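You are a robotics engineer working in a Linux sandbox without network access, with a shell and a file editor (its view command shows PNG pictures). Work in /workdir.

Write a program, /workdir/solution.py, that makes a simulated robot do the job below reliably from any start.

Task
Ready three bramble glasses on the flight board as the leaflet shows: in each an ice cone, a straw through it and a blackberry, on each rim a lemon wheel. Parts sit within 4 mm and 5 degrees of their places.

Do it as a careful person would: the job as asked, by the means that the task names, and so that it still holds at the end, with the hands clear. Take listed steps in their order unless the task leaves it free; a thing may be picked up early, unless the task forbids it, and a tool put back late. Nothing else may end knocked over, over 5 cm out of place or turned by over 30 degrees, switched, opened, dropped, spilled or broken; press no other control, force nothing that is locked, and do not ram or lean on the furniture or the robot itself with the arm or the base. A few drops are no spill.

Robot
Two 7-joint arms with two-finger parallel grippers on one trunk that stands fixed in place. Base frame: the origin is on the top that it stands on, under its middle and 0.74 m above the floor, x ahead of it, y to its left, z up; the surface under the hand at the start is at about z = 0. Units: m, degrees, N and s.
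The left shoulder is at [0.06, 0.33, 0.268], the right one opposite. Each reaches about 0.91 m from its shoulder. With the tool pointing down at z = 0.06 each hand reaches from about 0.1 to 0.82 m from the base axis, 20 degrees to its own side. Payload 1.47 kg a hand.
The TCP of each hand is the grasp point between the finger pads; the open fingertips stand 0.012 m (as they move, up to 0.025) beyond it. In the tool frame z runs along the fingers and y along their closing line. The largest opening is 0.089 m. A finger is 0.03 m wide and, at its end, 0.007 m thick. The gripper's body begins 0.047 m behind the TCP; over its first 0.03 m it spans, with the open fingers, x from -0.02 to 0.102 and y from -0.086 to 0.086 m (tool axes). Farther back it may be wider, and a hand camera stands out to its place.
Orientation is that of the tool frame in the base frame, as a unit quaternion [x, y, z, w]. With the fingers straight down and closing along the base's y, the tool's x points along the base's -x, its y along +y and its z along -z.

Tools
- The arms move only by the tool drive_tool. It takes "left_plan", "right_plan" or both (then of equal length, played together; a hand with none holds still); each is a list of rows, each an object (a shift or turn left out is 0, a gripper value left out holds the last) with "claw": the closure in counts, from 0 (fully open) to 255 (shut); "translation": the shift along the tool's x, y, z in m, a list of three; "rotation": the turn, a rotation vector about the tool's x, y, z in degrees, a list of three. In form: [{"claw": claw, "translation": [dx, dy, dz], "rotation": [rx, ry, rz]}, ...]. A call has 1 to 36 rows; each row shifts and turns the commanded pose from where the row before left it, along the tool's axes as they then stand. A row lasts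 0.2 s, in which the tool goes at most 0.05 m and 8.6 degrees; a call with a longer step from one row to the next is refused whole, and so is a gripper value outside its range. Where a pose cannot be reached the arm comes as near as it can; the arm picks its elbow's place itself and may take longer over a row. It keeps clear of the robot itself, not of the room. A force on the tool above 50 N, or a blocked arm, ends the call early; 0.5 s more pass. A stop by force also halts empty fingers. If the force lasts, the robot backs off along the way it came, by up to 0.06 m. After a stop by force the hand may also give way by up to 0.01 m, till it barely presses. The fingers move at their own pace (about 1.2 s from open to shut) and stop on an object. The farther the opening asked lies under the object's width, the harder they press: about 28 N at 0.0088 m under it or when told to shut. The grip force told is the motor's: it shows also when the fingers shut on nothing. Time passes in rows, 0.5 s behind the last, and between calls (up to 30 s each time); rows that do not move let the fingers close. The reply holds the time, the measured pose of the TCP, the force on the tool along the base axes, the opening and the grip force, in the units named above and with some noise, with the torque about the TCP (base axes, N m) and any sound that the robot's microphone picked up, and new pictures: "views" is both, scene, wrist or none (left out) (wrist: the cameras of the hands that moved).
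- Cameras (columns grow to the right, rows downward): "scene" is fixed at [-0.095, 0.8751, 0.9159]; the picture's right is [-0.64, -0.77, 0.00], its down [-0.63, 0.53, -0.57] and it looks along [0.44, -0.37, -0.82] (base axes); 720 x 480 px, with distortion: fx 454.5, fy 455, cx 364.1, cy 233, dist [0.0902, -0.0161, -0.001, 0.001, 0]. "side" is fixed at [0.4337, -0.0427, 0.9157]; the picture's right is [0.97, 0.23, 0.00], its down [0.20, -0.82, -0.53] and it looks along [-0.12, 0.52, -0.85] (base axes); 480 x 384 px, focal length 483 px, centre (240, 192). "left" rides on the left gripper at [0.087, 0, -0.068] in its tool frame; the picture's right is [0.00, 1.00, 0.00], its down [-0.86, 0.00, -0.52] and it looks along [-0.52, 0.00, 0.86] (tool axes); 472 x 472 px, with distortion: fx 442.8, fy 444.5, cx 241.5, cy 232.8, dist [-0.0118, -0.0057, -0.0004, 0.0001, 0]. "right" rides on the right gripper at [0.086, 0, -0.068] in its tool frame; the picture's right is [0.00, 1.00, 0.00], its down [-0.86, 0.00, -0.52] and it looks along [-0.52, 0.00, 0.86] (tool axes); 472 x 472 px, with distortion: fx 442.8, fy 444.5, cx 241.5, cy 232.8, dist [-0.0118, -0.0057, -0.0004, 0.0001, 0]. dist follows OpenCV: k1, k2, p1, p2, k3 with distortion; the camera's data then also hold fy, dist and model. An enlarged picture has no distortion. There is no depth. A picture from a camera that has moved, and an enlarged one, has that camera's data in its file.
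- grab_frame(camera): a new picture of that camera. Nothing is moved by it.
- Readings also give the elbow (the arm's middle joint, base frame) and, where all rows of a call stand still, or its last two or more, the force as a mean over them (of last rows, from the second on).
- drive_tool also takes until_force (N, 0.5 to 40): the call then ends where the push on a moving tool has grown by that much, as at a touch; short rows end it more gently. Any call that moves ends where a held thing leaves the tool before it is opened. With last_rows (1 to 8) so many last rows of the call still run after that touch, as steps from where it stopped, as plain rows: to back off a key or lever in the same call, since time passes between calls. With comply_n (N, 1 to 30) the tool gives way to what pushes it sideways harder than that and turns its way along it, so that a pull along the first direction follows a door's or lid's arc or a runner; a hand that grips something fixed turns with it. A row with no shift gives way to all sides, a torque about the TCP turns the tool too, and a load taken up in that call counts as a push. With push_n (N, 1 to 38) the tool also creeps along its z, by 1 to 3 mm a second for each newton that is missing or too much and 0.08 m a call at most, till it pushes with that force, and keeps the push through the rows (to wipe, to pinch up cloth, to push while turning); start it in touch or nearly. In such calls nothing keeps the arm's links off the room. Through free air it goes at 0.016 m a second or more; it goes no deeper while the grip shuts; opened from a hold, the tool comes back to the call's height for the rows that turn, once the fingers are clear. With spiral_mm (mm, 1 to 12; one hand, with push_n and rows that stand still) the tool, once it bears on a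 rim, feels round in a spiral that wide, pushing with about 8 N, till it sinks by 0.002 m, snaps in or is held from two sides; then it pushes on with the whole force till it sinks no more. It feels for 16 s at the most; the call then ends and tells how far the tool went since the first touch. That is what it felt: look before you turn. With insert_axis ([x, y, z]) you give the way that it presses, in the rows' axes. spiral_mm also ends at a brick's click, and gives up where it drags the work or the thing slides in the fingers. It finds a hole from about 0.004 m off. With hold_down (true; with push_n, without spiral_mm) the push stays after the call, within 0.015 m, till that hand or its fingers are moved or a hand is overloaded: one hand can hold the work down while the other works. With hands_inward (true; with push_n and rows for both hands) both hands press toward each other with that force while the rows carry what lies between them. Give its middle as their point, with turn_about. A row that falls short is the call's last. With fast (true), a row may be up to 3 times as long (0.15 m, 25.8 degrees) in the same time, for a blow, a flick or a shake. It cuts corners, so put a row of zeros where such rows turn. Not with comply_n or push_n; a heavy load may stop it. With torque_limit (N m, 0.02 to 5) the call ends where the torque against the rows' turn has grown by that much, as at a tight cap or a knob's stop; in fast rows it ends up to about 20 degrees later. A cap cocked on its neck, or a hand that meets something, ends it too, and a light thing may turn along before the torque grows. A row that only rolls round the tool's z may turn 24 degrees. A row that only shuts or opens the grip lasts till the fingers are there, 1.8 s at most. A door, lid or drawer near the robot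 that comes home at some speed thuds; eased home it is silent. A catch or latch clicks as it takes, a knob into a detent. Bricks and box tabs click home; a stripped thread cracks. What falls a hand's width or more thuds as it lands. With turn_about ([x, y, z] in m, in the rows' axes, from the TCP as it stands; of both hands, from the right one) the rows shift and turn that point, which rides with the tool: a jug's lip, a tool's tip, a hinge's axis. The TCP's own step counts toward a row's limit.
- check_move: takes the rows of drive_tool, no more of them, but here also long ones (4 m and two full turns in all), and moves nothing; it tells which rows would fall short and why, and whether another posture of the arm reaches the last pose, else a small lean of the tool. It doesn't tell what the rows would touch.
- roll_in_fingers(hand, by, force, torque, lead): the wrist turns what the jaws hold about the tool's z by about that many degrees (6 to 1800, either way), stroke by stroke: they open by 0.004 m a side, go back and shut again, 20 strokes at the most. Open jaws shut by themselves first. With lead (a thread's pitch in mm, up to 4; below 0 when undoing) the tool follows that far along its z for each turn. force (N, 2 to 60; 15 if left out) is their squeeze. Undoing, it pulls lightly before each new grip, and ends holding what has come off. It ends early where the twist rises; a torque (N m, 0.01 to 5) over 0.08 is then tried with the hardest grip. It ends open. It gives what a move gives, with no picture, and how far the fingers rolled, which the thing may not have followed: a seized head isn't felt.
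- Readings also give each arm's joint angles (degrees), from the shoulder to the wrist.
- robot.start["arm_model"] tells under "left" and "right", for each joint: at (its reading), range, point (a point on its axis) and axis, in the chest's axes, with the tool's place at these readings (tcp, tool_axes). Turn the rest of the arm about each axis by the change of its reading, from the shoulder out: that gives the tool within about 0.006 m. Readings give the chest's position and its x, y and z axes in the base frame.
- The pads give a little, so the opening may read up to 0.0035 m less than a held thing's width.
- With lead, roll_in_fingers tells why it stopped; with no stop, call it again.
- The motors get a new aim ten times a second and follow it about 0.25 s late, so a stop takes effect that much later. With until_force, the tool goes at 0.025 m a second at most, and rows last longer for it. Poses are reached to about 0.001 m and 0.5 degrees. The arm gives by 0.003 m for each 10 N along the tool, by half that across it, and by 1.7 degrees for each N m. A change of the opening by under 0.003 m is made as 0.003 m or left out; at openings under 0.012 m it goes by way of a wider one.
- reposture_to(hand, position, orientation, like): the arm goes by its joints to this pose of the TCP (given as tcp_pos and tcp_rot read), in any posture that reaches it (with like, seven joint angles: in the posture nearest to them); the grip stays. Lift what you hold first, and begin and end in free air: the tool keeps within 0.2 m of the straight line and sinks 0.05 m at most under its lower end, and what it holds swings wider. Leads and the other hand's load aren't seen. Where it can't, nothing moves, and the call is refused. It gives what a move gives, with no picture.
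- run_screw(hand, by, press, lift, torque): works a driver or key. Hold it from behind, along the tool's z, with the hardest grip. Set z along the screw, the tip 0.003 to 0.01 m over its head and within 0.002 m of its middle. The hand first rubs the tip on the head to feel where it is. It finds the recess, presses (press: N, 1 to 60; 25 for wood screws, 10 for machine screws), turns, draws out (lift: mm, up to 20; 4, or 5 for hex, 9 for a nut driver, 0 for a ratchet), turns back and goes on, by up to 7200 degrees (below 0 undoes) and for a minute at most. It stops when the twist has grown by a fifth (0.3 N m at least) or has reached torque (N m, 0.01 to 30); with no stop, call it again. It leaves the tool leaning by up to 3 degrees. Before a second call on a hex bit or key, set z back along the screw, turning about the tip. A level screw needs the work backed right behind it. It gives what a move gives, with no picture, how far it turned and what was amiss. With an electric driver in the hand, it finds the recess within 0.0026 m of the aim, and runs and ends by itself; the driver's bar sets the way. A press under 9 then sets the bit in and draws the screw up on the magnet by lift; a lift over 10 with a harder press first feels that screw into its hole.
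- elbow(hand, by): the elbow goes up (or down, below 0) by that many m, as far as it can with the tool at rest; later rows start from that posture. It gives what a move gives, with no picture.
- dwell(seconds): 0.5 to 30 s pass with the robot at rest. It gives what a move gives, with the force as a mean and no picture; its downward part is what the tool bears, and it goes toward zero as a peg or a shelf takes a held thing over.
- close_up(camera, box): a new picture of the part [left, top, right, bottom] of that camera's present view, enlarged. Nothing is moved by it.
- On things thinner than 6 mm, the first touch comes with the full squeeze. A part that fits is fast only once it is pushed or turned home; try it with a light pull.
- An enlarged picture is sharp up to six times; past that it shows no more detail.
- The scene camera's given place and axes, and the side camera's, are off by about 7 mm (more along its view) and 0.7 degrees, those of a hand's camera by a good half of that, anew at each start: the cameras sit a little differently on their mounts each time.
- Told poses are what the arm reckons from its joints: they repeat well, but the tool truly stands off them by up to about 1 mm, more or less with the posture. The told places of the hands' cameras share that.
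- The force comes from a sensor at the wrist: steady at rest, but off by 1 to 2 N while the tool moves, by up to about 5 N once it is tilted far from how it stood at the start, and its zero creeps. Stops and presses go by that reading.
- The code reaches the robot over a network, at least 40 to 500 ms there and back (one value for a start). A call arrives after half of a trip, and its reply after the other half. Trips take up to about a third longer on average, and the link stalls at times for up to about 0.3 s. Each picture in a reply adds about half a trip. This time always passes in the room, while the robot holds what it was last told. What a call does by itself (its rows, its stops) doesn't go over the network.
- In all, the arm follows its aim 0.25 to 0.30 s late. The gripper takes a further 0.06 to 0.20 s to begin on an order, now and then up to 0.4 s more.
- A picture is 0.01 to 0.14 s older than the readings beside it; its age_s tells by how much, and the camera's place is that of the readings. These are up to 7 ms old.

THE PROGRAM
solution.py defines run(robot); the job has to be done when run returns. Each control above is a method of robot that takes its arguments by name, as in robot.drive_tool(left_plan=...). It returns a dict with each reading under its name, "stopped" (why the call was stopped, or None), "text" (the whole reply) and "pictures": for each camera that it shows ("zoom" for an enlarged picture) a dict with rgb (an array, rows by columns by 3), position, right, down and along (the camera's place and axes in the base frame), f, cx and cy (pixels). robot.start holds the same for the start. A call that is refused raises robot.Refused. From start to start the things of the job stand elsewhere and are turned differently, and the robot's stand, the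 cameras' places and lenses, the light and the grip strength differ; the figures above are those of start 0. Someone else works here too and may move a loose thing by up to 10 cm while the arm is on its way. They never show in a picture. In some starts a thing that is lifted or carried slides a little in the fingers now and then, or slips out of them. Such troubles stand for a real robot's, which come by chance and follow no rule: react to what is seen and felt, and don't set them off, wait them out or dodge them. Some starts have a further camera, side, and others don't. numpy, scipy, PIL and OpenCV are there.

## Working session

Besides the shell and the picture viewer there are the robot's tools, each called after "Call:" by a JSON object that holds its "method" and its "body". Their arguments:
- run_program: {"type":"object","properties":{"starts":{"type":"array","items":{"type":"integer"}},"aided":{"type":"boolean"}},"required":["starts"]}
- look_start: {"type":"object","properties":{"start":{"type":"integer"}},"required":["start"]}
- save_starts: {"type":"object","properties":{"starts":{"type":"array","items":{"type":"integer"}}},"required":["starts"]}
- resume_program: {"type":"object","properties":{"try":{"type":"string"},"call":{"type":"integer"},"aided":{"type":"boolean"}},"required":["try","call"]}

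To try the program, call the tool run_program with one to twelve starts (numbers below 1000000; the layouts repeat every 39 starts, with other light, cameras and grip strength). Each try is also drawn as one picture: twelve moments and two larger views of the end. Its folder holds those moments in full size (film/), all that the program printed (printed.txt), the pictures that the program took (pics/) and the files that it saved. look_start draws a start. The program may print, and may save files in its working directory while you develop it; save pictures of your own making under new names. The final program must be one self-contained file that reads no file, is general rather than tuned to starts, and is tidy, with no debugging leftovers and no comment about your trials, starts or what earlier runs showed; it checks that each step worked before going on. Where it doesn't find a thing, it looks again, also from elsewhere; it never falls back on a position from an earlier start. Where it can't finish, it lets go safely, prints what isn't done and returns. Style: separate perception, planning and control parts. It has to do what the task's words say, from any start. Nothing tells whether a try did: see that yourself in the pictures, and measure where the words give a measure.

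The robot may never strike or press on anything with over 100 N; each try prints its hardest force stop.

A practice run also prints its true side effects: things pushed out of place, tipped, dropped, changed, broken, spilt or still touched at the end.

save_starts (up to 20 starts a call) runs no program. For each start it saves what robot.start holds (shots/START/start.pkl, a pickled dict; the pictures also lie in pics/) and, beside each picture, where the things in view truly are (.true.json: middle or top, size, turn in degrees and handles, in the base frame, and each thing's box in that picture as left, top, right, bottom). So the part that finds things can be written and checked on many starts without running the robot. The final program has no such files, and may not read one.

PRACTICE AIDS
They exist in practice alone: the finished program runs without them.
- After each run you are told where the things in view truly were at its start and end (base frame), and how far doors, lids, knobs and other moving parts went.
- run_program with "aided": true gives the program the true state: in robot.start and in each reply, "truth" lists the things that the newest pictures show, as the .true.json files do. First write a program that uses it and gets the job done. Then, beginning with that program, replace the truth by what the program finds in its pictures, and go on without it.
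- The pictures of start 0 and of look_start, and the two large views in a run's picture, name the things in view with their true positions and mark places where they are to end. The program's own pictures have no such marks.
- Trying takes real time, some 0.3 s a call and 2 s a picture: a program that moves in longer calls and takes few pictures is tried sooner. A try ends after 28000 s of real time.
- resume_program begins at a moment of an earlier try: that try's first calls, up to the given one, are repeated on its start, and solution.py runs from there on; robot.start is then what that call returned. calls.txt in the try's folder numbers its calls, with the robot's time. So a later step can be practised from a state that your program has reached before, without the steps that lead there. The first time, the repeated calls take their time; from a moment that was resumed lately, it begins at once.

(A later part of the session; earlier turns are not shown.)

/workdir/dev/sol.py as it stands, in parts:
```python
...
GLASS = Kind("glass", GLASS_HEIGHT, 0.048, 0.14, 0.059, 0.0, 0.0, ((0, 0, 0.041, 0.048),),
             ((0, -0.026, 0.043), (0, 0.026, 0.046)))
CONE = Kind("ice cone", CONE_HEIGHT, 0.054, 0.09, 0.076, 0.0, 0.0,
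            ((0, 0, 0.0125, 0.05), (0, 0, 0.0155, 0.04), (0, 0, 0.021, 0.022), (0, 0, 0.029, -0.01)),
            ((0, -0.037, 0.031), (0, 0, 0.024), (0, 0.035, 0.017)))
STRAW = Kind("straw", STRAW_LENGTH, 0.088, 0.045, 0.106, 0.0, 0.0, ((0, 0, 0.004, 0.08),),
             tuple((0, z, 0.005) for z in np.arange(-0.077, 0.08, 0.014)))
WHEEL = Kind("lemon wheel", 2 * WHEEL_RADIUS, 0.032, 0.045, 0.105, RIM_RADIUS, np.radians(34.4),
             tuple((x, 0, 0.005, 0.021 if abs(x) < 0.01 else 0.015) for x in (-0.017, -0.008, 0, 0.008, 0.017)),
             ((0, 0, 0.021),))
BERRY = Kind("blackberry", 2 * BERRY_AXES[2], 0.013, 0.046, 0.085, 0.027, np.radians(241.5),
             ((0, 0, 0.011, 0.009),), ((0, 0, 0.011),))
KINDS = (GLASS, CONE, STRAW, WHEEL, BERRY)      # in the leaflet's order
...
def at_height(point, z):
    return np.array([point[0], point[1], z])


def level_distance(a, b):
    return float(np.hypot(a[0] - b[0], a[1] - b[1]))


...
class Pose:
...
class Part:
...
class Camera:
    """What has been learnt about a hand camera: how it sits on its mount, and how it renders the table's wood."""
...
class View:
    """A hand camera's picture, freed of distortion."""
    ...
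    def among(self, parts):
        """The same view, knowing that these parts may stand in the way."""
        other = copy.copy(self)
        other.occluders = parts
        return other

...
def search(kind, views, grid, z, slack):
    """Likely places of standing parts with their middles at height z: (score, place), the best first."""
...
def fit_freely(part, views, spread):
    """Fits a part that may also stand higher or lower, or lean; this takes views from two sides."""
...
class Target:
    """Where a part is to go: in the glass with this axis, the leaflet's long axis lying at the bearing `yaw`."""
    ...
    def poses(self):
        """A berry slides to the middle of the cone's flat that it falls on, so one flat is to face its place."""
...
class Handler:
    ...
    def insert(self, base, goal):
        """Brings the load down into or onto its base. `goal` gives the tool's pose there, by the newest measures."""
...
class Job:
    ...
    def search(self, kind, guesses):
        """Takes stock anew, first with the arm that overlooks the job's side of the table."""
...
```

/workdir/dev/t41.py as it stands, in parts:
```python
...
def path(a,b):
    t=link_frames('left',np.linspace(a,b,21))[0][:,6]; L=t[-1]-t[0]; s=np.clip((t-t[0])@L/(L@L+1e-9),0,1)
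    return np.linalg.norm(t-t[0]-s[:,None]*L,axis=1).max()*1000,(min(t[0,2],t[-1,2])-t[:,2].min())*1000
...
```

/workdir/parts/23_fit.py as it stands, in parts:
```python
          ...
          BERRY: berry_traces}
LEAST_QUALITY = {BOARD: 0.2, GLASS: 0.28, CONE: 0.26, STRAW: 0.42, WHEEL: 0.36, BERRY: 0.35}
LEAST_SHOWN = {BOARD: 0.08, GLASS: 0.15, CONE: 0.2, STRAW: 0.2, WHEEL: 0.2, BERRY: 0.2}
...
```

```bash
cd /workdir && grep -n "wheel" runs/095_start129/log.txt | cut -c1-170 | head -60
```

```text
29:  65   v29 find_loose standing lemon wheel q 0.44 sh 1.00 moved [-0.  0.  0.] tilt 0.0 ERR [ 0.2 -0.1  0. ] tilt 0 yaw 0
30:  65   v29 find_loose standing lemon wheel q 0.39 sh 1.00 moved [0. 0. 0.] tilt 0.0 ERR [-0.6  0.5  0. ] tilt 0 yaw -0
31:  65   v29 find_loose standing lemon wheel q 0.41 sh 1.00 moved [-0.  0.  0.] tilt 0.0 ERR [-0.2 -0.2  0. ] tilt 0 yaw 1
32:  65 stock lemon wheel [[479.0, 234.0, 32.0], [483.0, 278.0, 32.0], [475.0, 189.0, 32.0]]
281: 661 == lemon wheel 1 t=933
284: 668   v138 approach standing lemon wheel q 0.46 sh 1.00 moved [0.5 0.4 0. ] tilt 0.0 ERR [0.3 0.2 0. ] tilt 0 yaw 1
285: 672   v139 approach standing lemon wheel q 0.46 sh 1.00 moved [ 0.5 -0.2  0. ] tilt 0.0 ERR [ 0.8 -0.   0. ] tilt 0 yaw 0
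288: 680   v140 take gripped lemon wheel q 0.38 sh 0.51 moved [-0.1  0.3 -0. ] tilt 0.0 ERR [ 0.6  0.3 -0. ] tilt 0 yaw 0
289: 682   v141 sight_load held lemon wheel q 0.26 sh 0.51 UNCONFIRMED moved [ 0.  0. -0.] tilt 0.0 ERR [-0.1  0.2 -0.4] tilt 0 yaw 0
291: 687   v142 sight_load held lemon wheel q 0.43 sh 0.51 moved [-0.2 -0.2  0.8] tilt 0.0 ERR [ 0.  -0.2  0.9] tilt 0 yaw -0
293: 689   v143 sight_load held lemon wheel q 0.44 sh 0.50 moved [ 0.1  0.1 -0.4] tilt 0.1 ERR [ 0.5 -0.2 -0.3] tilt 0 yaw -0
298: 699   v145 inspect freely lemon wheel q 0.35 sh 1.00 UNCONFIRMED moved [-0.5 -0.   0.1] tilt 0.1 ERR [ 0.2 -0.2  0.1] tilt 3 yaw -0
300: 703   v147 inspect freely lemon wheel q 0.37 sh 1.00 moved [-0.8 -0.4 -1.1] tilt 0.1 ERR [-0.1 -0.6 -1.1] tilt 3 yaw -0
301: 703   MISFIT lemon wheel [ 0.  -0.7  1. ] 0 
302: 703 == lemon wheel 0 t=989
304: 710   v148 approach standing lemon wheel q 0.48 sh 1.00 moved [-0.  -0.2  0. ] tilt 0.0 ERR [ 0.2 -0.3  0. ] tilt 0 yaw 1
305: 714   v149 approach standing lemon wheel q 0.46 sh 1.00 moved [0.6 0.3 0. ] tilt 0.0 ERR [ 0.8 -0.   0. ] tilt 0 yaw 1
308: 722   v150 take gripped lemon wheel q 0.42 sh 0.53 moved [ 0.   0.3 -0. ] tilt 0.0 ERR [ 0.8  0.3 -0. ] tilt 0 yaw 1
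309: 724   v151 sight_load held lemon wheel q 0.25 sh 0.53 UNCONFIRMED moved [-0. -0.  0.] tilt 0.0 ERR [ 0.6  0.1 -0.2] tilt 0 yaw 1
310: 727   v152 sight_load held lemon wheel q 0.42 sh 0.51 moved [0.1 0.1 0.4] tilt 0.1 ERR [ 0.9 -0.3  0.3] tilt 0 yaw 0
312: 731   v153 sight_load held lemon wheel q 0.43 sh 0.51 moved [-0.2 -0.2  0.3] tilt 0.2 ERR [ 0.1 -0.3  0.1] tilt 0 yaw -0
317: 743   v155 inspect freely lemon wheel q 0.32 sh 1.00 UNCONFIRMED moved [-0.5  0.1 -0.8] tilt 0.5 ERR [ 0.3 -0.4 -0.8] tilt 3 yaw 0
319: 747   v157 inspect freely lemon wheel q 0.34 sh 1.00 UNCONFIRMED moved [-0.4  0.1  0.1] tilt 0.2 ERR [ 0.4 -0.4  0.1] tilt 3 yaw 1
320: 747   MISFIT lemon wheel [ 0.6 -0.1  0. ] 0 UNSEEN ['lemon wheel']
321: 747   SETBACK in check Missing a lemon wheel was not found
322: 753   v159 find_loose standing lemon wheel q 0.22 sh 1.00 UNCONFIRMED moved [-0.  0.  0.] tilt 0.0 ERR [ -2.4  -1.9 -73. ] tilt 3 yaw 1
323: 757   v161 find_loose standing lemon wheel q 0.37 sh 1.00 moved [-0.  0.  0.] tilt 0.0 ERR [-0.2  0.9  0. ] tilt 0 yaw 0
324: 761   v163 examine fallen lemon wheel q 0.29 sh 1.00 UNCONFIRMED moved [ 0.3 -0.2  2.5] tilt 0.3 ERR [-0.8  0.7 -0.9] tilt 0 yaw 1
327: 765   v165 find_loose standing lemon wheel q 0.35 sh 1.00 UNCONFIRMED moved [-0. -0.  0.] tilt 0.0 ERR [-0.5  0.3  0. ] tilt 0 yaw 2
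329: 769   v167 examine fallen lemon wheel q 0.29 sh 1.00 UNCONFIRMED moved [-0.1 -0.1  0.2] tilt 0.2 ERR [-0.7  0.2 -0.8] tilt 0 yaw 1
332: 785   v175 find_loose standing lemon wheel q 0.34 sh 1.00 UNCONFIRMED moved [0.  0.1 0. ] tilt 0.0 ERR [-0.3  0.2  0. ] tilt 0 yaw -1
334: 789   v177 examine fallen lemon wheel q 0.29 sh 1.00 UNCONFIRMED moved [-0.4 -0.2  2.8] tilt 0.1 ERR [-0.6  0.1 -0.7] tilt 0 yaw 1
337: 798   v181 find_loose standing lemon wheel q 0.23 sh 1.00 UNCONFIRMED moved [ 0.2 -0.   0. ] tilt 0.0 ERR [-11.9  24.1 -73. ] tilt 3 yaw -0
339: 814   v189 find_loose standing lemon wheel q 0.15 sh 1.00 UNCONFIRMED moved [0.1 0.7 0. ] tilt 0.0 ERR [ 117.7 -491.1  -73. ] tilt 3 yaw -64
341: 822   v193 examine fallen lemon wheel q 0.12 sh 1.00 UNCONFIRMED moved [7.5 1.5 7.4] tilt 34.3 ERR [ 283.  -281.2  -80.8] tilt 3 yaw -59
343: 822 stock lemon wheel [[484.0, 279.0, 32.0]]
344: 822 TRUE lemon wheel ['[484 278  32] 0', '[207  74 105] 3', '[192 183 105] 3']
347: 829   v194 approach standing lemon wheel q 0.46 sh 1.00 moved [-0.1 -0.4  0. ] tilt 0.0 ERR [-0.4  0.5  0. ] tilt 0 yaw 1
348: 833   v195 approach standing lemon wheel q 0.43 sh 1.00 moved [ 0.5 -0.1  0. ] tilt 0.0 ERR [0.1 0.4 0. ] tilt 0 yaw 1
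351: 843   v196 take gripped lemon wheel q 0.40 sh 0.54 moved [0.3 0.3 0. ] tilt 0.0 ERR [0.4 0.7 0. ] tilt 0 yaw 1
352: 845   v197 sight_load held lemon wheel q 0.22 sh 0.54 UNCONFIRMED moved [-0.  -0.1 -0. ] tilt 0.2 ERR [ 0.2  0.5 -0.2] tilt 0 yaw 0
353: 848   v198 sight_load held lemon wheel q 0.37 sh 0.53 moved [-0.3 -0.3  1.2] tilt 0.3 ERR [-0.6 -0.8  1.1] tilt 0 yaw -0
355: 852   v199 sight_load held lemon wheel q 0.30 sh 0.51 UNCONFIRMED moved [ 0.5  0.4 -0.4] tilt 0.2 ERR [  1.1  -0.1 -14. ] tilt 2 yaw -0
358: 858   v200 sight_load held lemon wheel q 0.15 sh 0.72 UNCONFIRMED moved [-0.8 -0.7 -7.8] tilt 0.4 ERR [ -0.7  -1.1 -25.9] tilt 0 yaw 0
360: 862   v201 sight_load held lemon wheel q 0.23 sh 0.50 UNCONFIRMED moved [0.8 0.8 0. ] tilt 0.1 ERR [  0.4   0.1 -18.1] tilt 0 yaw -0
363: 868   v202 sight_load held lemon wheel q 0.14 sh 0.51 UNCONFIRMED moved [ 0.8  0.7 -8.7] tilt 0.2 ERR [  0.5   0.6 -28.6] tilt 1 yaw 0
365: 872   v203 sight_load held lemon wheel q 0.19 sh 0.51 UNCONFIRMED moved [ 0.7  0.7 -1.5] tilt 0.0 ERR [  1.3   0.4 -22.6] tilt 1 yaw -0
368: 877   SETBACK in insert Setback a lemon wheel does not go into its place
369: 877   SETBACK in put Setback a lemon wheel does not go into its place
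370: 877   SETBACK in bring Setback a lemon wheel does not go into its place
371: 880   v204 sight_load held lemon wheel q 0.05 sh 0.50 UNCONFIRMED moved [-0.  -0.4  0.1] tilt 0.2 ERR [ -0.6  -0.3 -22.7] tilt 4 yaw 0
375: 894   v205 approach standing lemon wheel q 0.42 sh 1.00 moved [ 0.4 -0.2  0. ] tilt 0.0 ERR [-0.5  0.2  0. ] tilt 0 yaw -1
376: 898   v206 approach standing lemon wheel q 0.29 sh 1.00 UNCONFIRMED moved [ 0.1 -0.1  0. ] tilt 0.0 ERR [-0.5  0.1  0. ] tilt 0 yaw -1
379: 906   v207 take gripped lemon wheel q 0.39 sh 0.53 moved [ 0.   0.3 -0. ] tilt 0.0 ERR [-0.5 -0.5 -0. ] tilt 0 yaw 0
380: 908   v208 sight_load held lemon wheel q 0.30 sh 0.51 UNCONFIRMED moved [-0.  -0.2  0. ] tilt 0.0 ERR [-0.3 -0.2 -0.2] tilt 0 yaw 0
381: 911   v209 sight_load held lemon wheel q 0.37 sh 0.53 moved [-0.1 -0.1  0.4] tilt 0.1 ERR [-0.5 -0.5  0.6] tilt 0 yaw -0
383: 915   v210 sight_load held lemon wheel q 0.29 sh 0.54 UNCONFIRMED moved [ 0.4  0.4 -2.8] tilt 0.5 ERR [ -0.1   0.1 -15.3] tilt 1 yaw 0
386: 921   v211 sight_load held lemon wheel q 0.18 sh 0.51 UNCONFIRMED moved [-0.2 -0.2 -8.2] tilt 0.4 ERR [ -0.4   0.1 -22.5] tilt 2 yaw 0
388: 925   v212 sight_load held lemon wheel q 0.19 sh 0.60 UNCONFIRMED moved [ 0.9  0.8 -3. ] tilt 0.2 ERR [  0.8   0.6 -17.4] tilt 1 yaw -0
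391: 931   v213 sight_load held lemon wheel q 0.17 sh 0.51 UNCONFIRMED moved [-0.1 -0.1 -8.4] tilt 0.3 ERR [ -0.8  -0.7 -24.2] tilt 1 yaw -0
```

```bash
cd /workdir && python3 - <<'EOF'
import re,glob,numpy as np
for f in sorted(glob.glob('runs/0[6-9]*_start*/log.txt')):
    run=f.split('/')[1]
    for l in open(f):
        m=re.search(r'v(\d+) (find_loose|examine) (\S+) lemon wheel q ([-\d.]+) sh ([\d.]+).*ERR \[(.*?)\](.*)',l)
        if not m: continue
        e=np.linalg.norm([float(x) for x in m[6].split()])
        if e>5 and float(m[4])>.26: print(run,m[1],m[2],m[4],m[6],m[7])
EOF
head -c 1800 dev/t60.py; grep -l "rec.pkl" dev/*.py | head -30
```

```text
095_start129 319 find_loose 0.30  0.9 -1.1 11.   tilt 177 yaw 2
095_start129 326 find_loose 0.33  3.9 -2.1 11.   tilt 177 yaw 1
095_start129 354 find_loose 0.27 -21.   34.3 -73.   tilt 3 yaw 2
095_start129 360 examine 0.35  185.3 -282.2  -83.4  tilt 3 yaw 36
095_start129 374 find_loose 0.35  3.2 -2.3 11.   tilt 177 yaw 1
095_start129 400 find_loose 0.29 -24.6 -34.2 -73.   tilt 3 yaw 25
095_start129 402 find_loose 0.27 -20.9  34.1 -73.   tilt 3 yaw 2
095_start129 415 examine 0.56  -28.6   19.5 -115.5  tilt 3 yaw 81
095_start129 420 find_loose 0.33  3.5 -1.9 11.   tilt 177 yaw 1
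095_start129 424 examine 0.31 -24.2  12.1 -99.2  tilt 3 yaw 84
095_start129 430 examine 0.30   33.3 -227.   -14.6  tilt 177 yaw 5
095_start129 452 find_loose 0.27 -20.8  33.9 -73.   tilt 3 yaw 1
095_start129 466 find_loose 0.27   1.9 -26.7  11.   tilt 177 yaw 4
095_start129 470 find_loose 0.33  3.7 -2.5 11.   tilt 177 yaw 0
import sys,os; sys.path.insert(0,'/workdir/dev')
import plantest as pt; from plantest import *
np.set_printoptions(precision=0,suppress=True,linewidth=200)
def parts_of(sp,q,hand):
    centres,radii=arm_balls(sp.side,q,hand); link=np.r_[ARM_LINKS,np.full(len(hand),6)]; pick=lambda m:(centres[:,m],radii[m]); h=link_frames(sp.side,q)[0][...,2]
    d=dict(wall=sp.room.wall_y-(centres[...,1]+radii)[:,link<=3].max(1)-.045,col=sp.column_gap(*pick((link>=3)&(link<6)))+.004,room=sp.room_gap(*pick(link<6))-.012,hcol=sp.column_gap(*pick(link==6))-.014,
      mast=ball_gaps(*pick(link>=2),MAST_BALLS[:,:3],MAST_BALLS[:,3])-.01,other=ball_gaps(*pick(link>=2),sp.other_arm[:,:3],sp.other_arm[:,3])-.034,s45=ball_gaps(*pick((link==4)|(link==5)),*pick(link<=2))+.002,
      h2=ball_gaps(*pick(link==6),*pick(link<=2))-.037,h3=ball_gaps(*pick(link==6),*pick(link==3)),joint=joint_margin(q)*.15-.006,rise=MOST_RISE-(h[:,4]-h[:,3]),hroom=sp.room_gap(*pick(link==6)))
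    return {k:round(v.min()*1000) for k,v in d.items() if v.min()<.04}
def eff(s,part,t,o,other):
    space=s.arm.space(other_posture=other.arm.parking[0].posture); sp=[replace(space,posts=p) for p in o]; grip=grip_of(part)
    opts=plan_pick(part,t,*sp,s.hand.posture)
    if opts and opts[0].cost>4.5:
        pl=best_stands(sp[1],t.stands(opts[0].note),hand_balls(grip.loose),opts[0].posture,1)[0]
        path=follow_through(s.hand.side,pl.posture,[(pl.path[-1],pl.rot)])
        print('  ',part.kind.name,s.hand.side,np.round(t.axis[:2]*1000),'%.1f place %.1f'%(opts[0].cost,pl.cost),'lean %.0f drop %.1f'%(np.degrees(np.arcsin(-pl.rot[2,0])),1000*(pl.path[-1][2]-(pl.note@opts[0].note).pos[2])),parts_of(sp[1],path,hand_balls(grip.loose)),flush=True)
    elif not opts: print('  ',part.kind.name,s.hand.side,np.round(t.axis[:2]*1000),'infdev/data.py
dev/debug.py
dev/exp13.py
dev/job_aided.py
dev/t42.py
dev/t48.py
dev/t53.py
dev/t54.py
dev/t55.py
dev/t56.py
dev/t57.py
dev/tberry.py
dev/tdrift.py
dev/terr.py
dev/tfacet.py
dev/tmid.py
dev/trel.py
```

```bash
cd /workdir && cat parts/25_fallen.py | sed -n 85,135p; cat parts/20_view.py | sed -n 1,140p
```

```text
    while len(found) < 8 and scores.max() > 0.15:
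        turn, middle = np.unravel_index(scores.argmax(), scores.shape)
        found.append(Pose(middles[middle], clue.turns[turn]))
        scores[:, np.linalg.norm(middles - middles[middle], axis=1) < APART[clue.kind]] = 0
    return found


def fit_fallen(part, views):
    """Fits a part that may lie or lean in any way. A rest on the bare table is preferred if it fits as well."""
    kind, pose = part.kind, part.pose
    for share in (1, 0.5):
        turn = share * {STRAW: 0.03, WHEEL: 0.15, BERRY: 0.5}.get(kind, 0.07)
        swivels = [swivel(axis, turn) for axis in pose.rot.T[{WHEEL: [0, 2], BERRY: [2]}.get(kind, [0, 1])]]
        best = fit_outline(TRACES[kind], views, pose, on_table(0.002 * share) + [slide(UP, 0.003 * share)] + swivels, 5)
        pose = best.pose
    for index, angle, height in RESTS[kind]:
        axis = pose.rot[:, index]
        change = np.arccos(np.clip(axis[2], -1, 1)) - np.radians(angle if axis[2] > -0.7 else 180)
        if abs(change) < 0.4 and abs(pose.pos[2] - height) < 0.007:
            rest = Pose(at_height(pose.pos, height), matrix_of(change * unit(np.cross(axis, UP) + 1e-9)) @ pose.rot)
            fit = fit_standing(Part(kind, rest), views, 0.001)
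            best = fit if fit.quality > 0.85 * best.quality else best
    return best


def find_fallen(kind, views, grid, room):
    """The parts of one kind that seem to lie or lean on the grid, the plainest first."""
    cells = grid.places(np.argwhere(np.ones(grid.shape)))
    fits = [fit_fallen(Part(kind, pose), views) for clue in CLUES if clue.kind is kind
            for pose in search_fallen(clue, views, cells[room.admits(cells.T, 0.02)])]
    return [Part(kind, fit.pose) for fit in sorted(fits, key=lambda fit: -fit.quality)
            if fit.quality > 0.8 * least_fallen_quality(Part(kind, fit.pose)) and fit.shown > 0.5]


def with_slot(pose, views):
    """A wheel's pose, turned about its axis to where the pictures show the slot."""
    turns, contrast = rot_y(np.radians(np.arange(0.0, 360, 2))), 0
    for view in views:
        facing = unit(view.eye().pos - pose.pos) @ pose.rot[:, 1]
        strips = np.array([[[x, np.sign(facing) * WHEEL_THICKNESS / 2, -r] for r in np.linspace(0.003, 0.016, 10)]
                           for x in (-0.0045, -0.003, -0.0015, 0.0015, 0.003, 0.0045)])
        pixels = view.project(pose.apply(np.einsum("tij,srj->stri", turns, strips)))
        values = np.stack([sample(view.channel(name), pixels) for name in ("grey", "gold")], -1)
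        left, middle, right = np.nan_to_num(values.reshape(3, 2, -1, 10, 2).mean(1))
        contrast += abs(facing) * np.minimum(*(np.linalg.norm(middle - side, axis=2).mean(1) for side in (left, right)))
    return Pose(pose.pos, pose.rot @ turns[np.argmax(contrast)])
# ======================================================================================
# Perception: pictures
# ======================================================================================

def ramp(value, low, high):
    """0 at `low`, 1 at `high`, and level beyond both."""
    return np.clip((value - low) / (high - low), 0, 1)


COLOURS = {
    "wood": lambda red, warm: ramp(np.hypot(red, warm * np.where(warm > 0, 0.5, 1)), 0.15, 0.08),
    "brown": lambda red, warm: ramp(np.hypot(red + 0.02, warm + 0.18), 0.15, 0.07),
    "pale": lambda red, warm: ramp(np.hypot(red + 0.24, warm + 0.33), 0.25, 0.12),
    "yellow": lambda red, warm: ramp(warm - red, 0.15, 0.6),
    "purple": lambda red, warm: ramp(red - warm, 0.35, 1.1),
}


MIXES = {"grey": (1 / 3, 1 / 3, 1 / 3), "magenta": (1, -2, 1), "gold": (0.35, 0.65, -1)}


class Camera:
    """What has been learnt about a hand camera: how it sits on its mount, and how it renders the table's wood."""

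    def __init__(self):
        self.mount = np.zeros(6)            # shift and rotation vector, in tool axes
        self.wood = np.array([0.26, 0.34])  # log(red / green), log(green / blue)


class View:
    """A hand camera's picture, freed of distortion."""

    def __init__(self, camera, picture, tool, opening):
        self.camera, self.tool, self.opening = camera, tool, opening
        self.channels, self.occluders = {}, []
        self.told = Pose(tool.apply(CAMERA_IN_TOOL), np.array([picture[k] for k in ("right", "down", "along")]).T)
        self.lens = np.array([[picture["f"], 0, picture["cx"]], [0, picture.get("fy", picture["f"]), picture["cy"]],
                              [0, 0, 1.0]])
        rgb = np.ascontiguousarray(picture["rgb"][..., :3], np.uint8)
        self.size = rgb.shape[1::-1]
        warp = cv2.initUndistortRectifyMap(self.lens, np.array(picture.get("dist", np.zeros(5)), float), None,
                                           self.lens, self.size, cv2.CV_32FC1)
        self.rgb = cv2.remap(rgb, *warp, cv2.INTER_CUBIC, borderMode=cv2.BORDER_REPLICATE)
        self.seen = cv2.remap(np.ones(rgb.shape[:2], np.uint8), *warp, cv2.INTER_NEAREST)
        half, tip = opening / 2, fingertip_reach(opening)
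        finger = np.array([[x * wide, half + y, tip - back] for x in (-1, 1) for wide, y, back in (
            (0.016, -0.0002, -0.0007), (0.016, 0.009, -0.0007), (0.017, 0.016, 0.012), (0.022, 0.045, 0.06),
            (0.022, -0.0002, 0.06))])
        for side in (1, -1):
            hull = cv2.convexHull(self.project(tool.apply(finger * [1, side, 1])).astype(np.float32))
            cv2.fillConvexPoly(self.seen, np.round(hull).astype(np.int32), 0)

    def among(self, parts):
        """The same view, knowing that these parts may stand in the way."""
        other = copy.copy(self)
        other.occluders = parts
        return other

    def hides(self, points):
        """For each point, whether its line of sight passes through one of the occluders; a glass is open at the top."""
        hidden = np.zeros(len(points), bool)
        for part in self.occluders:
            faces, frame = FACES[part.kind], part.pose.inverse()
            local, eye = frame.apply(points), frame.apply(self.eye().pos)
            near, far = (p @ faces[:, :3].T + faces[:, 3] - 0.0012 for p in (local, eye))
            crossing = near / (near - far + 1e-12)
            through = np.where(far < near, crossing, 0).max(1) < np.where(far > near, crossing, 1).min(1)
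            if part.kind is GLASS:
                mouth = local + (eye - local) * ((GLASS_HEIGHT / 2 - local[:, 2]) / (eye[2] - local[:, 2]))[:, None]
                within = np.hypot(mouth[:, 0], mouth[:, 1]) < RIM_RADIUS - 2 * LIP_RADIUS
                through &= ~(within & (near.max(1) < 0) & (local[:, 2] > -GLASS_HEIGHT / 3))
            hidden |= through
        return hidden

    def eye(self, mount=None):
        """The camera's true pose."""
        mount = self.camera.mount if mount is None else mount
        return Pose(self.told.pos + self.tool.rot @ mount[:3], matrix_of(self.tool.rot @ mount[3:]) @ self.told.rot)

    def project(self, points, mount=None):
        rays = self.eye(mount).inverse().apply(points) @ self.lens.T
        return rays[..., :2] / np.maximum(rays[..., 2:], 1e-3)

    def depth(self, points):
        return self.eye().inverse().apply(points)[..., 2]

    def slant(self, point):
        """How far the line of sight to the point is from the vertical."""
        return float(np.arccos(unit(self.eye().pos - point)[2]))

    def pixel_size(self, points):
        """The length that one pixel covers at the points."""
        return np.maximum(self.depth(points), 0.02) / self.lens[0, 0]

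    def shows(self, points):
        return np.isfinite(sample(self.masked(np.zeros(self.seen.shape, np.float32)), self.project(points)))

    def glares(self, points):
        """Whether the picture is overexposed at half of the points or more."""
        return np.mean(sample(self.channel("light"), self.project(points)) > np.log(258)) >= 0.5

    def masked(self, image):
        return np.where(self.seen > 0, image, np.nan).astype(np.float32)

    def logs(self, blur):
        return np.log(cv2.GaussianBlur(self.rgb.astype(np.float32), (0, 0), blur) + 8)

    def tints(self):
        """How much redder and how much less blue than the table's wood each pixel is."""
        logs = self.logs(0.9)
        return logs[..., 0] - logs[..., 1] - self.camera.wood[0], logs[..., 1] - logs[..., 2] - self.camera.wood[1]

    def channel(self, name):
        """One of the COLOURS, one of the MIXES over the brightness nearby, or the log of the brightness.

        It is NaN where the fingers hide the scene."""
        if name not in self.channels:
            if name in MIXES:
                rgb = cv2.GaussianBlur(self.rgb.astype(np.float32), (0, 0), 0.6)
                image = rgb @ MIXES[name] / (cv2.GaussianBlur(rgb.mean(2), (0, 0), 8) + 12)
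            elif name in COLOURS:
                red, warm = self.tints()
                if name == "wood":      # overexposed wood has lost red
                    red = np.where(self.rgb[..., 0] > 250, np.maximum(red, 0), red)
                image = COLOURS[name](red, warm)
            else:
                image = self.logs(0.6).mean(2)
            self.channels[name] = self.masked(image)
        return self.channels[name]


def sample(image, pixels):
    """The image's values at the pixels (..., 2); NaN outside it."""
    rows = np.asarray(pixels, np.float32).reshape(-1, np.atleast_2d(pixels).shape[-2], 2)
    return cv2.remap(image, rows, None, cv2.INTER_LINEAR, borderValue=np.nan).reshape(np.shape(pixels)[:-1])
```

```bash
cd /workdir && python3 - <<'EOF'
import re,glob,numpy as np
from collections import defaultdict
D=defaultdict(list)
for f in sorted(glob.glob('runs/0[7-9]*_start*/log.txt')):
    run=f.split('/')[1]
    if 'start129' in run: continue
    for l in open(f):
        m=re.search(r'v(\d+) (\S+) (\S+) lemon wheel q ([-\d.]+) sh ([\d.]+).*moved \[(.*?)\].*ERR \[(.*?)\](.*)',l)
        if not m: continue
        e=np.array([float(x) for x in m[7].split()]); mv=np.array([float(x) for x in m[6].split()])
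        q=float(m[4])
        D[m[2],0 if q<.25 else 1 if q<.30 else 2 if q<.36 else 3].append((np.linalg.norm(e),np.linalg.norm(e-mv)))
for k in sorted(D):
    a=np.array(D[k]); print(k,len(a),'fit err',np.percentile(a[:,0],[50,90,100]).round(1),'prior err',np.percentile(a[:,1],[50,90,100]).round(1))
EOF
cat dev/t57.py | head -30; grep -n "def least_fallen_quality" -A8 parts/25_fallen.py
```

```text
('approach', 2) 1 fit err [0.9 0.9 0.9] prior err [0.9 0.9 0.9]
('approach', 3) 307 fit err [0.8 1.4 2.6] prior err [0.8 1.4 2.3]
('find_loose', 0) 2 fit err [17.9 20.8 21.5] prior err [18.1 21.1 21.8]
('find_loose', 2) 7 fit err [0.6 1.2 1.8] prior err [0.6 1.2 1.8]
('find_loose', 3) 205 fit err [0.7 1.4 2.1] prior err [0.7 1.4 2.1]
('inspect', 2) 12 fit err [0.8 1.  1.1] prior err [1.  1.5 1.8]
('inspect', 3) 305 fit err [0.9 1.4 3.1] prior err [0.9 1.5 3.4]
('sight_load', 0) 22 fit err [1.2 1.7 1.8] prior err [0.9 1.5 1.7]
('sight_load', 1) 15 fit err [1.1 2.  2.2] prior err [1.1 1.6 2.2]
('sight_load', 2) 54 fit err [1.  1.5 4.6] prior err [1.  1.3 1.9]
('sight_load', 3) 378 fit err [1.  1.8 3. ] prior err [1.  1.7 3.1]
('take', 2) 9 fit err [1.  1.3 1.4] prior err [0.9 1.2 1.5]
('take', 3) 145 fit err [0.8 1.4 2.5] prior err [0.8 1.3 2. ]
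import sys,pickle,numpy as np,glob
np.set_printoptions(precision=0,suppress=True,linewidth=200)
for f in sorted(sum([glob.glob('/workdir/runs/%s*/rec.pkl'%a) for a in sys.argv[1:]],[])):
    R=pickle.load(open(f,'rb')); e=pickle.load(open(f.replace('rec','end'),'rb')); H={}; B=[]
    for r in R:
        for t in r['truth']:
            c=np.array(t['centre'])*1000
            if t['name']=='flight board':
                v=(tuple(c[:2].astype(int).tolist()),t['yaw'])
                if not B or B[-1][1]!=v: B.append((r['n'],v))
            if t['name']=='serving glass' and abs(c[2]-59)<1.5:
                k=round(((c/1000-e['board'][0])@[np.cos(e['board'][1]),np.sin(e['board'][1]),0])/.11); h=H.setdefault(k,[])
                v=tuple(np.round(c[:2]).astype(int).tolist())
                if not h or h[-1][1]!=v: h.append((r['n'],v))
    print(f[14:-8],'est',np.round(e['board'][0][:2]*1000,1).tolist(),round(np.degrees(e['board'][1]),2),B)
    for k in H: print('   ',k,' '.join('%d:%d,%d'%(n,*v) for n,v in H[k]))
63:def least_fallen_quality(part):
64-    return {GLASS: 0.22, CONE: 0.38, STRAW: 0.5, WHEEL: 0.48 if part.lying else 0.3, BERRY: 0.45}[part.kind]
65-
66-
67-def search_fallen(clue, views, cells):
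68-    """The poses that suit the clue best, well apart from each other."""
69-    images = [clue.image(view) for view in views]
70-
71-    def mean_at(points):
```

```bash
cd /workdir && cat dev/tberry.py | head -24; ls runs/095_start130 runs/095_start130/pics | head -20; cat dev/build.py
```

```text
import sys,glob,pickle,numpy as np
np.set_printoptions(precision=0,suppress=True,linewidth=170)
def near(T,name,p,lim=.06):
    c=[t for t in T if t['name']==name and np.hypot(*(np.array(t['centre'])-p)[:2])<lim]
    return min(c,key=lambda t:np.linalg.norm(np.array(t['centre'])-p)) if c else None
for pre in sys.argv[1:]:
  for d in sorted(glob.glob('/workdir/runs/%s*'%pre)):
    try: R=pickle.load(open(d+'/rec.pkl','rb')); E=pickle.load(open(d+'/end.pkl','rb'))
    except Exception: continue
    a=E['board'][1]+E['direction']+np.radians(241.5); F=np.array([[np.cos(a),np.sin(a),0],[-np.sin(a),np.cos(a),0],[0,0,1]])
    for i,r in enumerate(R[:-2]):
        if r['tag'].startswith('put/') and any(f[1]=='blackberry' for f in r['fits']) and 'inspect' in R[i+1]['tag']:
            p,rot=r['tool']; b=near(r['truth'],'garnish blackberry',p); g=near(r['truth']+R[i-1]['truth']+R[i+1]['truth'],'serving glass',p,.05); c=near(r['truth']+R[i-1]['truth'],'ice cone',p,.05)
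            if not(b and g and c): continue
            g0=np.array(g['centre'])*[1,1,0]
            rel=lambda t:' '.join('%3.0f'%x for x in (F@(np.array(t['centre'])-g0)*1000-([27,0,85] if 'berry' in t['name'] else [0,0,76]))[:3 if 'berry' in t['name'] else 2]) if t else '?'
            s='%s z.rad %3.0f cam %+.0f held %s cone %s'%(d[14:],np.degrees(np.arcsin(-(F@rot[:,2])[0])),np.sign((F@rot[:,0])[0]),rel(b),rel(c))
            j=i+1
            while j<len(R) and ('inspect' in R[j]['tag'] or 'ease' in R[j]['tag']):
                if 'inspect' in R[j]['tag'] and (j+1==len(R) or 'inspect' not in R[j+1]['tag']):
                    T=R[j]['truth']+R[j-1]['truth']; b2=near(T,'garnish blackberry',g0+[0,0,.085],.045)
                    s+=' | %s t%s c %s'%(rel(b2),b2 and b2['tilt'],rel(near(T,'ice cone',g0,.03)))
                j+=1
            print(s)
runs/095_start130:
calls.txt
end.pkl
film
film.png
log.txt
pics
printed.txt
rec.pkl
solution.py

runs/095_start130/pics:
000_left.json
000_left.png
000_right.json
000_right.png
000_scene.json
000_scene.png
000_side.json
000_side.png
import glob,sys
src=''.join(open(f).read() for f in sorted(glob.glob('/workdir/parts/*.py')))
open('/workdir/dev/sol.py','w').write(src)
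extra=''.join('\n'+open(f).read() for f in sys.argv[1:])
open('/workdir/solution.py','w').write(src.rstrip('\n')+'\n'+extra)
```

```bash
cd /workdir && cat > dev/t62.py <<'EOF'
import sys,glob,pickle,os; sys.path.insert(0,'/workdir/dev')
from sol import *
from PIL import Image
from collections import defaultdict
NAMES={'serving glass':GLASS,'ice cone':CONE,'purple straw':STRAW,'lemon wheel':WHEEL,'garnish blackberry':BERRY}
def load(d):
    R=pickle.load(open(d+'/rec.pkl','rb')); E=pickle.load(open(d+'/end.pkl','rb'))
    P=[p for p in sorted(glob.glob(d+'/pics/*.png')) if not os.path.basename(p).startswith('000_')]
    assert len(P)==len(R),(len(P),len(R))
    def view(i):
        r=R[i]; c=Camera(); c.mount=r['mount']; c.wood=r['wood']
        return View(c,dict(r['cam'],rgb=np.array(Image.open(P[i]))),Pose(*r['tool']),r['opening'])
    return R,E,view
if __name__=='__main__':
  Q=defaultdict(list)
  for d in sum([sorted(glob.glob('/workdir/runs/%s*'%a)) for a in sys.argv[1:]],[]):
    try: R,E,view=load(d)
    except Exception as e: print(d,e); continue
    yaw=E['board'][1]+E['direction']
    for i,r in enumerate(R):
        if not r['tag'].startswith('look_at/look_twice/inspect') or not r['fits']: continue
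        fs=[f for f in r['fits'] if f[1]=='glass']
        if not fs: continue
        g=Part(GLASS,Pose(*fs[0][3])); T=r['truth']+R[i-1]['truth']
        have={k:[t for t in T if NAMES.get(t['name']) is k and level_distance(np.array(t['centre']),g.pos)<.055 and t['centre'][2]>.05] for k in KINDS}
        others=[Part(k,Target(k,at_height(g.pos,0),yaw).poses()[0]) for k in KINDS[1:] if have[k]]+[g]
        k=next((k for k in KINDS[1:] if not have[k]),None)
        if k is None: continue
        p=Part(k,Target(k,at_height(g.pos,0),yaw).poses()[0])
        f=fit_freely(p,[view(j).among(others) for j in (i-1,i)],.003)
        Q[k.name].append(f.quality)
  for k,v in Q.items(): print(k,len(v),np.percentile(v,[50,90,99,100]).round(2))
EOF
python3 dev/build.py dev/debug.py; time python3 dev/t62.py 095 082
```

```text
ice cone 103 [0.21 0.34 0.45 0.47]
straw 44 [0.15 0.39 0.46 0.47]
lemon wheel 75 [0.08 0.12 0.14 0.15]
blackberry 44 [0.21 0.3  0.33 0.33]
real	0m55.385s
user	1m6.586s
sys	0m3.240s
```

```bash
cd /workdir && sed -i 's/WHEEL: 0.36, BERRY: 0.35}/WHEEL: 0.28, BERRY: 0.35}/' parts/23_fit.py && sed -n 295,488p parts/50_job.py
```

```text
            turns.append(turn + rotvec_of(hand.rot @ tool.rot.T)[2])
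            widths.append(hand.opening + 2 * CONE_TAPER * (hand.pos[2] - tool.pos[2]))
            hand.set_opening(grip.loose)
        flat = flat_of(np.array(turns), np.array(widths), np.arccos(-grasp.rot[2, 2]))
        cone.pose, cone.felt = Pose(cone.pos, rot_z(flat) @ cone.pose.rot), True
        hand.move(hand.pos + grip.rises[0] * UP, (cone.pose @ grasp).rot, 0.1)

    def take(self, part, target, obstacles):
        """Picks the part up in such a way that it can be brought to the target."""
        hand, kind, grip = self.hand, part.kind, grip_of(part)
        spaces = [replace(self.arm.space(), posts=posts) for posts in obstacles]
        if kind is CONE and part.upright and not part.felt:
            self.feel_flats(part, spaces[0])
        self.approach(part, plan_pick(part, target, *spaces, hand.posture))
        if not self.close(grip):
            raise Missing(kind, part)
        pose = part.pose
        if part.upright:
            view = hand.view().among(self.scene.hiding(part))
            fit = fit_gripped(part, view)
            pose = fit.pose if fit.confirms(kind) else pose
            if kind is CONE:
                self.learn_skew(part, view)
        self.scene.forget(part)
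        self.load, self.grip, self.origin, self.held = part, grip, part.pose, hand.pose.inverse() @ pose
        hand.move(hand.pos + grip.rises[0] * UP, speed=0.1)
        self.sight_load(hand.view())

    def put(self, station):
        """Puts the load in its place; returns the stand, noted with the tool's pose at the release.

        If the load slips out over that, it may well have fallen into place."""
        part, kind = self.load, self.load.kind
        stands = self.scene.target(kind, station).stands(self.held.inverse())
        stand = self.arm.go_to_best(stands, self.grip.loose, station.receivers(kind), part)

        def place():
            poses = self.scene.target(kind, station).poses()
            return min(poses, key=lambda pose: np.linalg.norm(pose.rot - stand.note.rot))

        def goal():
            return self.scene.target(kind, station).release(place(), self.held.inverse())

        with suppress(Dropped):
            self.insert(station.base(kind), goal)
        part.pose, station.parts[kind] = place(), part
        return replace(stand, note=self.let_go(self.grip.loose, 0.07))

    def insert(self, base, goal):
        """Brings the load down into or onto its base. `goal` gives the tool's pose there, by the newest measures."""
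        hand, kind, descents = self.hand, self.load.kind, self.grip.descents
        for trial in (0, 0.0015, -0.0015):
            view = hand.view()
            self.sight_load(view)
            self.sight(base, 0.0025, view)
            self.hover(goal(), descents[-1])
            view = hand.view()
            self.sight_load(view)
            if kind is not GLASS:
                self.sight(base, 0.001, view)
            if self.lower(goal().shifted(trial * grip_axes(view.tool)[0])):
                return
            hand.move(at_height(hand.pos, goal().pos[2] + descents[0]), speed=0.1)
        raise Setback(f"a {kind.name} does not go into its place")

    def lower(self, tool):
        """Lowers the load from just over its place till it rests; tells whether it has gone all the way."""
        hand, kind = self.hand, self.load.kind
        self.hover(tool, GRIPS[kind].descents[-1])
        if kind is GLASS:
            return self.seat_glass(tool)
        if kind is BERRY:
            hand.feel_toward(tool.pos + 0.001 * UP, 3, 0.015)
            if hand.pos[2] < tool.pos[2] + 0.004:
                hand.settle_finely(tool.pos, tool.rot, tool.rot[:, 1])
            return hand.pos[2] < tool.pos[2] + 0.004
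        if not hand.feel_toward(tool.pos - 0.006 * UP, 3, 0.015) and kind is CONE:
            return False
        if kind is CONE and hand.pos[2] < tool.pos[2] + 0.006:
            hand.settle_at(at_height(tool.pos, hand.pos[2] + 0.0003), tool.rot, 0.02)
        return hand.pos[2] < tool.pos[2] + 0.006

    def seat_glass(self, tool):
        """A carried glass hangs a little askew, so its foot may land on the seat's edge; then it is moved off that."""
        hand, aim, (along, across) = self.hand, tool.pos, grip_axes(tool)
        seated, step = aim[2] + 0.004, 0.0
        for _ in range(9):
            if not hand.feel_toward(aim - 0.006 * UP, 3, 0.015):
                break
            if hand.pos[2] < seated:
                return True
            seated = max(seated, hand.pos[2] - 0.005)
            side = hand.bearing_side(hand.pos[2] - BOARD_TOP)
            step = -np.sign(side @ along) * (0.0025 if step * (side @ along) <= 0 else 0.0014)
            aim = aim + step * along - 0.0008 * (side @ across) * across
            hand.move(at_height(aim, hand.pos[2]), speed=0.02)
        return False

    def let_go(self, opening, rise):
        """Opens the fingers and draws back; returns the tool's pose at the release."""
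        self.hand.set_opening(opening)
        self.load, released = None, self.hand.pose
        self.hand.move(released.pos + rise * UP, speed=0.1)
        return released

    def set_down(self, spots):
        """Stands the load on one of the spots, where it counts as stock again."""
        hand, part, grip = self.hand, self.load, self.grip
        part.pose = hand.pose @ self.held
        pose = self.arm.go_to_best(spots.stands(self.held.inverse()), grip.loose, load=part).note
        self.sight_load(hand.view())
        tool = pose @ self.held.inverse()
        self.hover(tool, grip.rises[-1])
        hand.feel_toward(tool.pos - 0.0015 * UP, 3)
        part.pose = pose
        self.scene.stock.append(part)
        self.let_go(grip.loose, grip.rises[0])

    def put_back(self):
        """Sets the load down where it came from, or else on the bare table."""
        try:
            self.set_down(Spots(self.load.kind, [self.origin]))
        except NoWay:
            self.set_down(self.scene.clearing(self.load))

    def abandon(self):
        """The last resort: lowers the load till it touches something, and lets go."""
        self.hand.feel_toward(at_height(self.hand.pos, 0.025), 3)
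        self.let_go(self.grip.wide, 0.1)

    def shift_glass(self, shift, earlier):
        """Takes a seated glass again just as it was let go from the earlier stand, and moves it by `shift`."""
        hand, grip, tool = self.hand, GRIPS[GLASS], earlier.note
        self.arm.travel([earlier])
        self.hover(tool, grip.rises[-1])
        if not hand.feel_toward(tool.pos, 3):
            hand.settle_at(tool.pos, tool.rot, 0.02)
            if self.close(grip):
                with suppress(Dropped):
                    hand.move(tool.pos + 0.0015 * UP, speed=0.02)
                    hand.settle_finely(tool.pos + 0.0015 * UP + shift, tool.rot, unit(shift))
                    hand.feel_toward(hand.pos - 0.004 * UP, 3, 0.015)
        return replace(earlier, note=self.let_go(grip.loose, 0.07))

    def shift_cone(self, station, direction, distance, earlier=None):
        """Pinches a cone's top with the jaws' middle off to one side, so that they draw it there; returns the stand.

        The arm repeats itself better than the camera measures, so a shift can go on from an earlier one's stand."""
        hand, cone, shift = self.hand, station.parts[CONE], distance * heading(direction)
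        hand.set_opening(CONE_TIP.wide + 2 * abs(distance))
        if earlier:
            stand, tool = self.arm.travel([earlier]), earlier.note.shifted(shift)
            self.hover(tool, CONE_TIP.rises[-1])
        else:
            close_by = [part for part in station.parts.values() if part.kind is not STRAW]
            stand = self.arm.go_to_best(cone_tip_stands(cone, direction), without=close_by)
            grasp = standing(cone.pos).inverse() @ Pose(stand.path[-1], stand.rot)
            self.hover(standing(cone.pos) @ grasp, CONE_TIP.rises[-1])
            view, glass = hand.view(), station.parts[GLASS]
            if not self.sight(cone, 0.001, view):       # the straw hides it; so it is reckoned from the glass
                before = glass.pos
                self.sight(glass, 0.001, view)
                cone.pose = cone.pose.shifted(glass.pos - before)
            tool = standing(cone.pos + shift - self.skew * stand.rot[:, 1]) @ grasp
        if not hand.feel_toward(tool.pos, 3):
            hand.settle_to_pinch(tool.pos, tool.rot)
            if self.close(CONE_TIP):
                self.learn_skew(cone, hand.view())
            tool = tool.shifted((hand.tip_error(tool.pos, tool.rot) @ tool.rot[:, 1]) * tool.rot[:, 1])
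        self.let_go(CONE_TIP.loose, CONE_TIP.rises[0])
        return replace(stand, note=tool)

    def learn_skew(self, cone, view):
        """The jaws centre what they hold, so a cone in them tells how far the camera's reckoning is off sideways."""
        fit = fit_gripped(cone, view)
        if fit.confirms(CONE):
            self.skews.append(view.tool.inverse().apply(fit.pose.apply(CONE_HEIGHT / 2 * UP))[1])

    @property
    def skew(self):
        return np.median(self.skews) if self.skews else 0.0


# ======================================================================================
# The job: its steps, their checks, and what is done after a setback
# ======================================================================================

CLOSE_ENOUGH = {GLASS: 0.0045, CONE: 0.002, STRAW: 0.0035, WHEEL: 0.003, BERRY: 0.002}


class Worker:
    """One arm, with its ways to look and to handle."""

    def __init__(self, hand, other, scene):
```

```bash
cd /workdir && diff -r parts_bak_083 parts
```

```text
diff -r parts_bak_083/23_fit.py parts/23_fit.py
120c120
< LEAST_QUALITY = {BOARD: 0.2, GLASS: 0.28, CONE: 0.26, STRAW: 0.42, WHEEL: 0.36, BERRY: 0.35}
---
> LEAST_QUALITY = {BOARD: 0.2, GLASS: 0.28, CONE: 0.26, STRAW: 0.42, WHEEL: 0.28, BERRY: 0.35}
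diff -r parts_bak_083/26_scene.py parts/26_scene.py
36a37
>     FARTHEST_MOVE = 0.1     # of a loose thing, by someone else
45a47
>         self.strayed = []       # parts that are being looked for, and may stand anywhere near where they were
104c106,107
<         return np.vstack([np.zeros((0, 4))] + [part.posts() for part in parts if part and part not in without])
---
>         return np.vstack([np.zeros((0, 4))] + [part.posts() for part in parts if part and part not in without]
>                          + [part.posts() + [0, 0, self.FARTHEST_MOVE, 0] for part in self.strayed])
diff -r parts_bak_083/35_handling.py parts/35_handling.py
18c18
<     aside: float = 0.0  # leaning fingers shift by this times the lean's sine, to keep their lower corners high
---
>     aside: tuple = (0, 0, 0)    # how far fingers that lean by 15, 30 and 45 degrees shift their lower corners away
31c31
<                 (-15, 15, -30, 30, -45, 45, 0), aside=0.014),
---
>                 (-15, 15, -30, 30, -45, 45, 0), aside=(0.0067, 0.01, 0.0105)),
41c41,42
<     WHEEL: Grip(0.0, 0.0015, 0.0575, (), 1.0, (0.039, 0.0445), 0.052, (0.09, 0.028), (), (35, 40, 30), aside=-0.0223),
---
>     WHEEL: Grip(0.0, 0.0015, 0.0575, (), 1.0, (0.039, 0.0445), 0.052, (0.09, 0.028), (), (35, 40, 30),
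>                 aside=(-0.0058, -0.0112, -0.0159)),
55c56,57
<     offset = [-grip.aside * np.sin(lean), 0, grip.bite - fingertip_reach(np.mean(grip.holds))]
---
>     aside = np.sign(lean) * np.interp(abs(lean), np.radians([0, 15, 30, 45]), (0, *grip.aside))
>     offset = [-aside, 0, grip.bite - fingertip_reach(np.mean(grip.holds))]
diff -r parts_bak_083/40_control.py parts/40_control.py
53a54
>     SQUEEZE_NOISE = 0.3     # in N
170,171c171,172
<     def mean_squeeze(self):
<         """One reading is too noisy to tell a light grip from a mere touch."""
---
>     def mean_squeeze(self, level):
>         """One reading is too noisy to tell a light grip from a mere touch; the nearer the level, the more are taken."""
173c174
<         for _ in range(5):
---
>         for count in range(2, 17):
175a177,178
>             if count >= 6 and abs(np.mean(readings) - level) > 2 * self.SQUEEZE_NOISE / np.sqrt(count):
>                 break
181c184
<                 and (self.squeeze > grip.squeeze or self.mean_squeeze() > grip.squeeze / 2))
---
>                 and (self.squeeze > grip.squeeze or self.mean_squeeze(grip.squeeze / 2) > grip.squeeze / 2))
209c212
<                 too_wide, squeeze = aim, self.mean_squeeze()
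---
>                 too_wide, squeeze = aim, self.mean_squeeze(enough)
diff -r parts_bak_083/50_job.py parts/50_job.py
719c719
<         origin = self.worker.handler.origin
---
>         scene, hand, origin = self.scene, self.worker.hand, self.worker.handler.origin
721,722c721,724
<         if part in self.scene.stock:
<             self.scene.empty_places.append(part.pos)
---
>         if part in scene.stock:     # it may have been moved right next to the hand
>             hand.move(at_height(hand.pos, max(hand.pos[2], part.posts()[:, 3].max() + 0.07)), speed=0.1)
>             scene.empty_places.append(part.pos)
>             scene.strayed = [part]
725,727c727,732
<         self.scene.forget(part)
<         self.search(part.kind, guesses)
<         for found in self.scene.stocked(part.kind):
---
>         scene.forget(part)
>         try:
>             self.search(part.kind, guesses)
>         finally:
>             scene.strayed = []
>         for found in scene.stocked(part.kind):
```

```bash
cd /workdir && python3 dev/build.py && awk 'length>120' solution.py | wc -l && python3 -m pyflakes solution.py; python3 -c "import solution" && wc solution.py && md5sum solution.py && tail -12 solution.py && rm -rf parts_bak_096 && cp -r parts parts_bak_096 && cp solution.py dev/final_096.py
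```

```text
0
  2867  16767 142417 solution.py
711b8db8f713c945fc06ce7844d54464  solution.py
        return lines


def run(robot):
    job = Job(robot)
    try:
        job.run()
    except Exception as error:      # whatever it is, the hand must not be left holding something
        print(f"Stopped early: {error}.")
    job.withdraw()
    undone = job.undone()
    print(f"Not done: {'; '.join(undone)}." if undone else "All three glasses are ready.")
python3.13: No module named pyflakes
```

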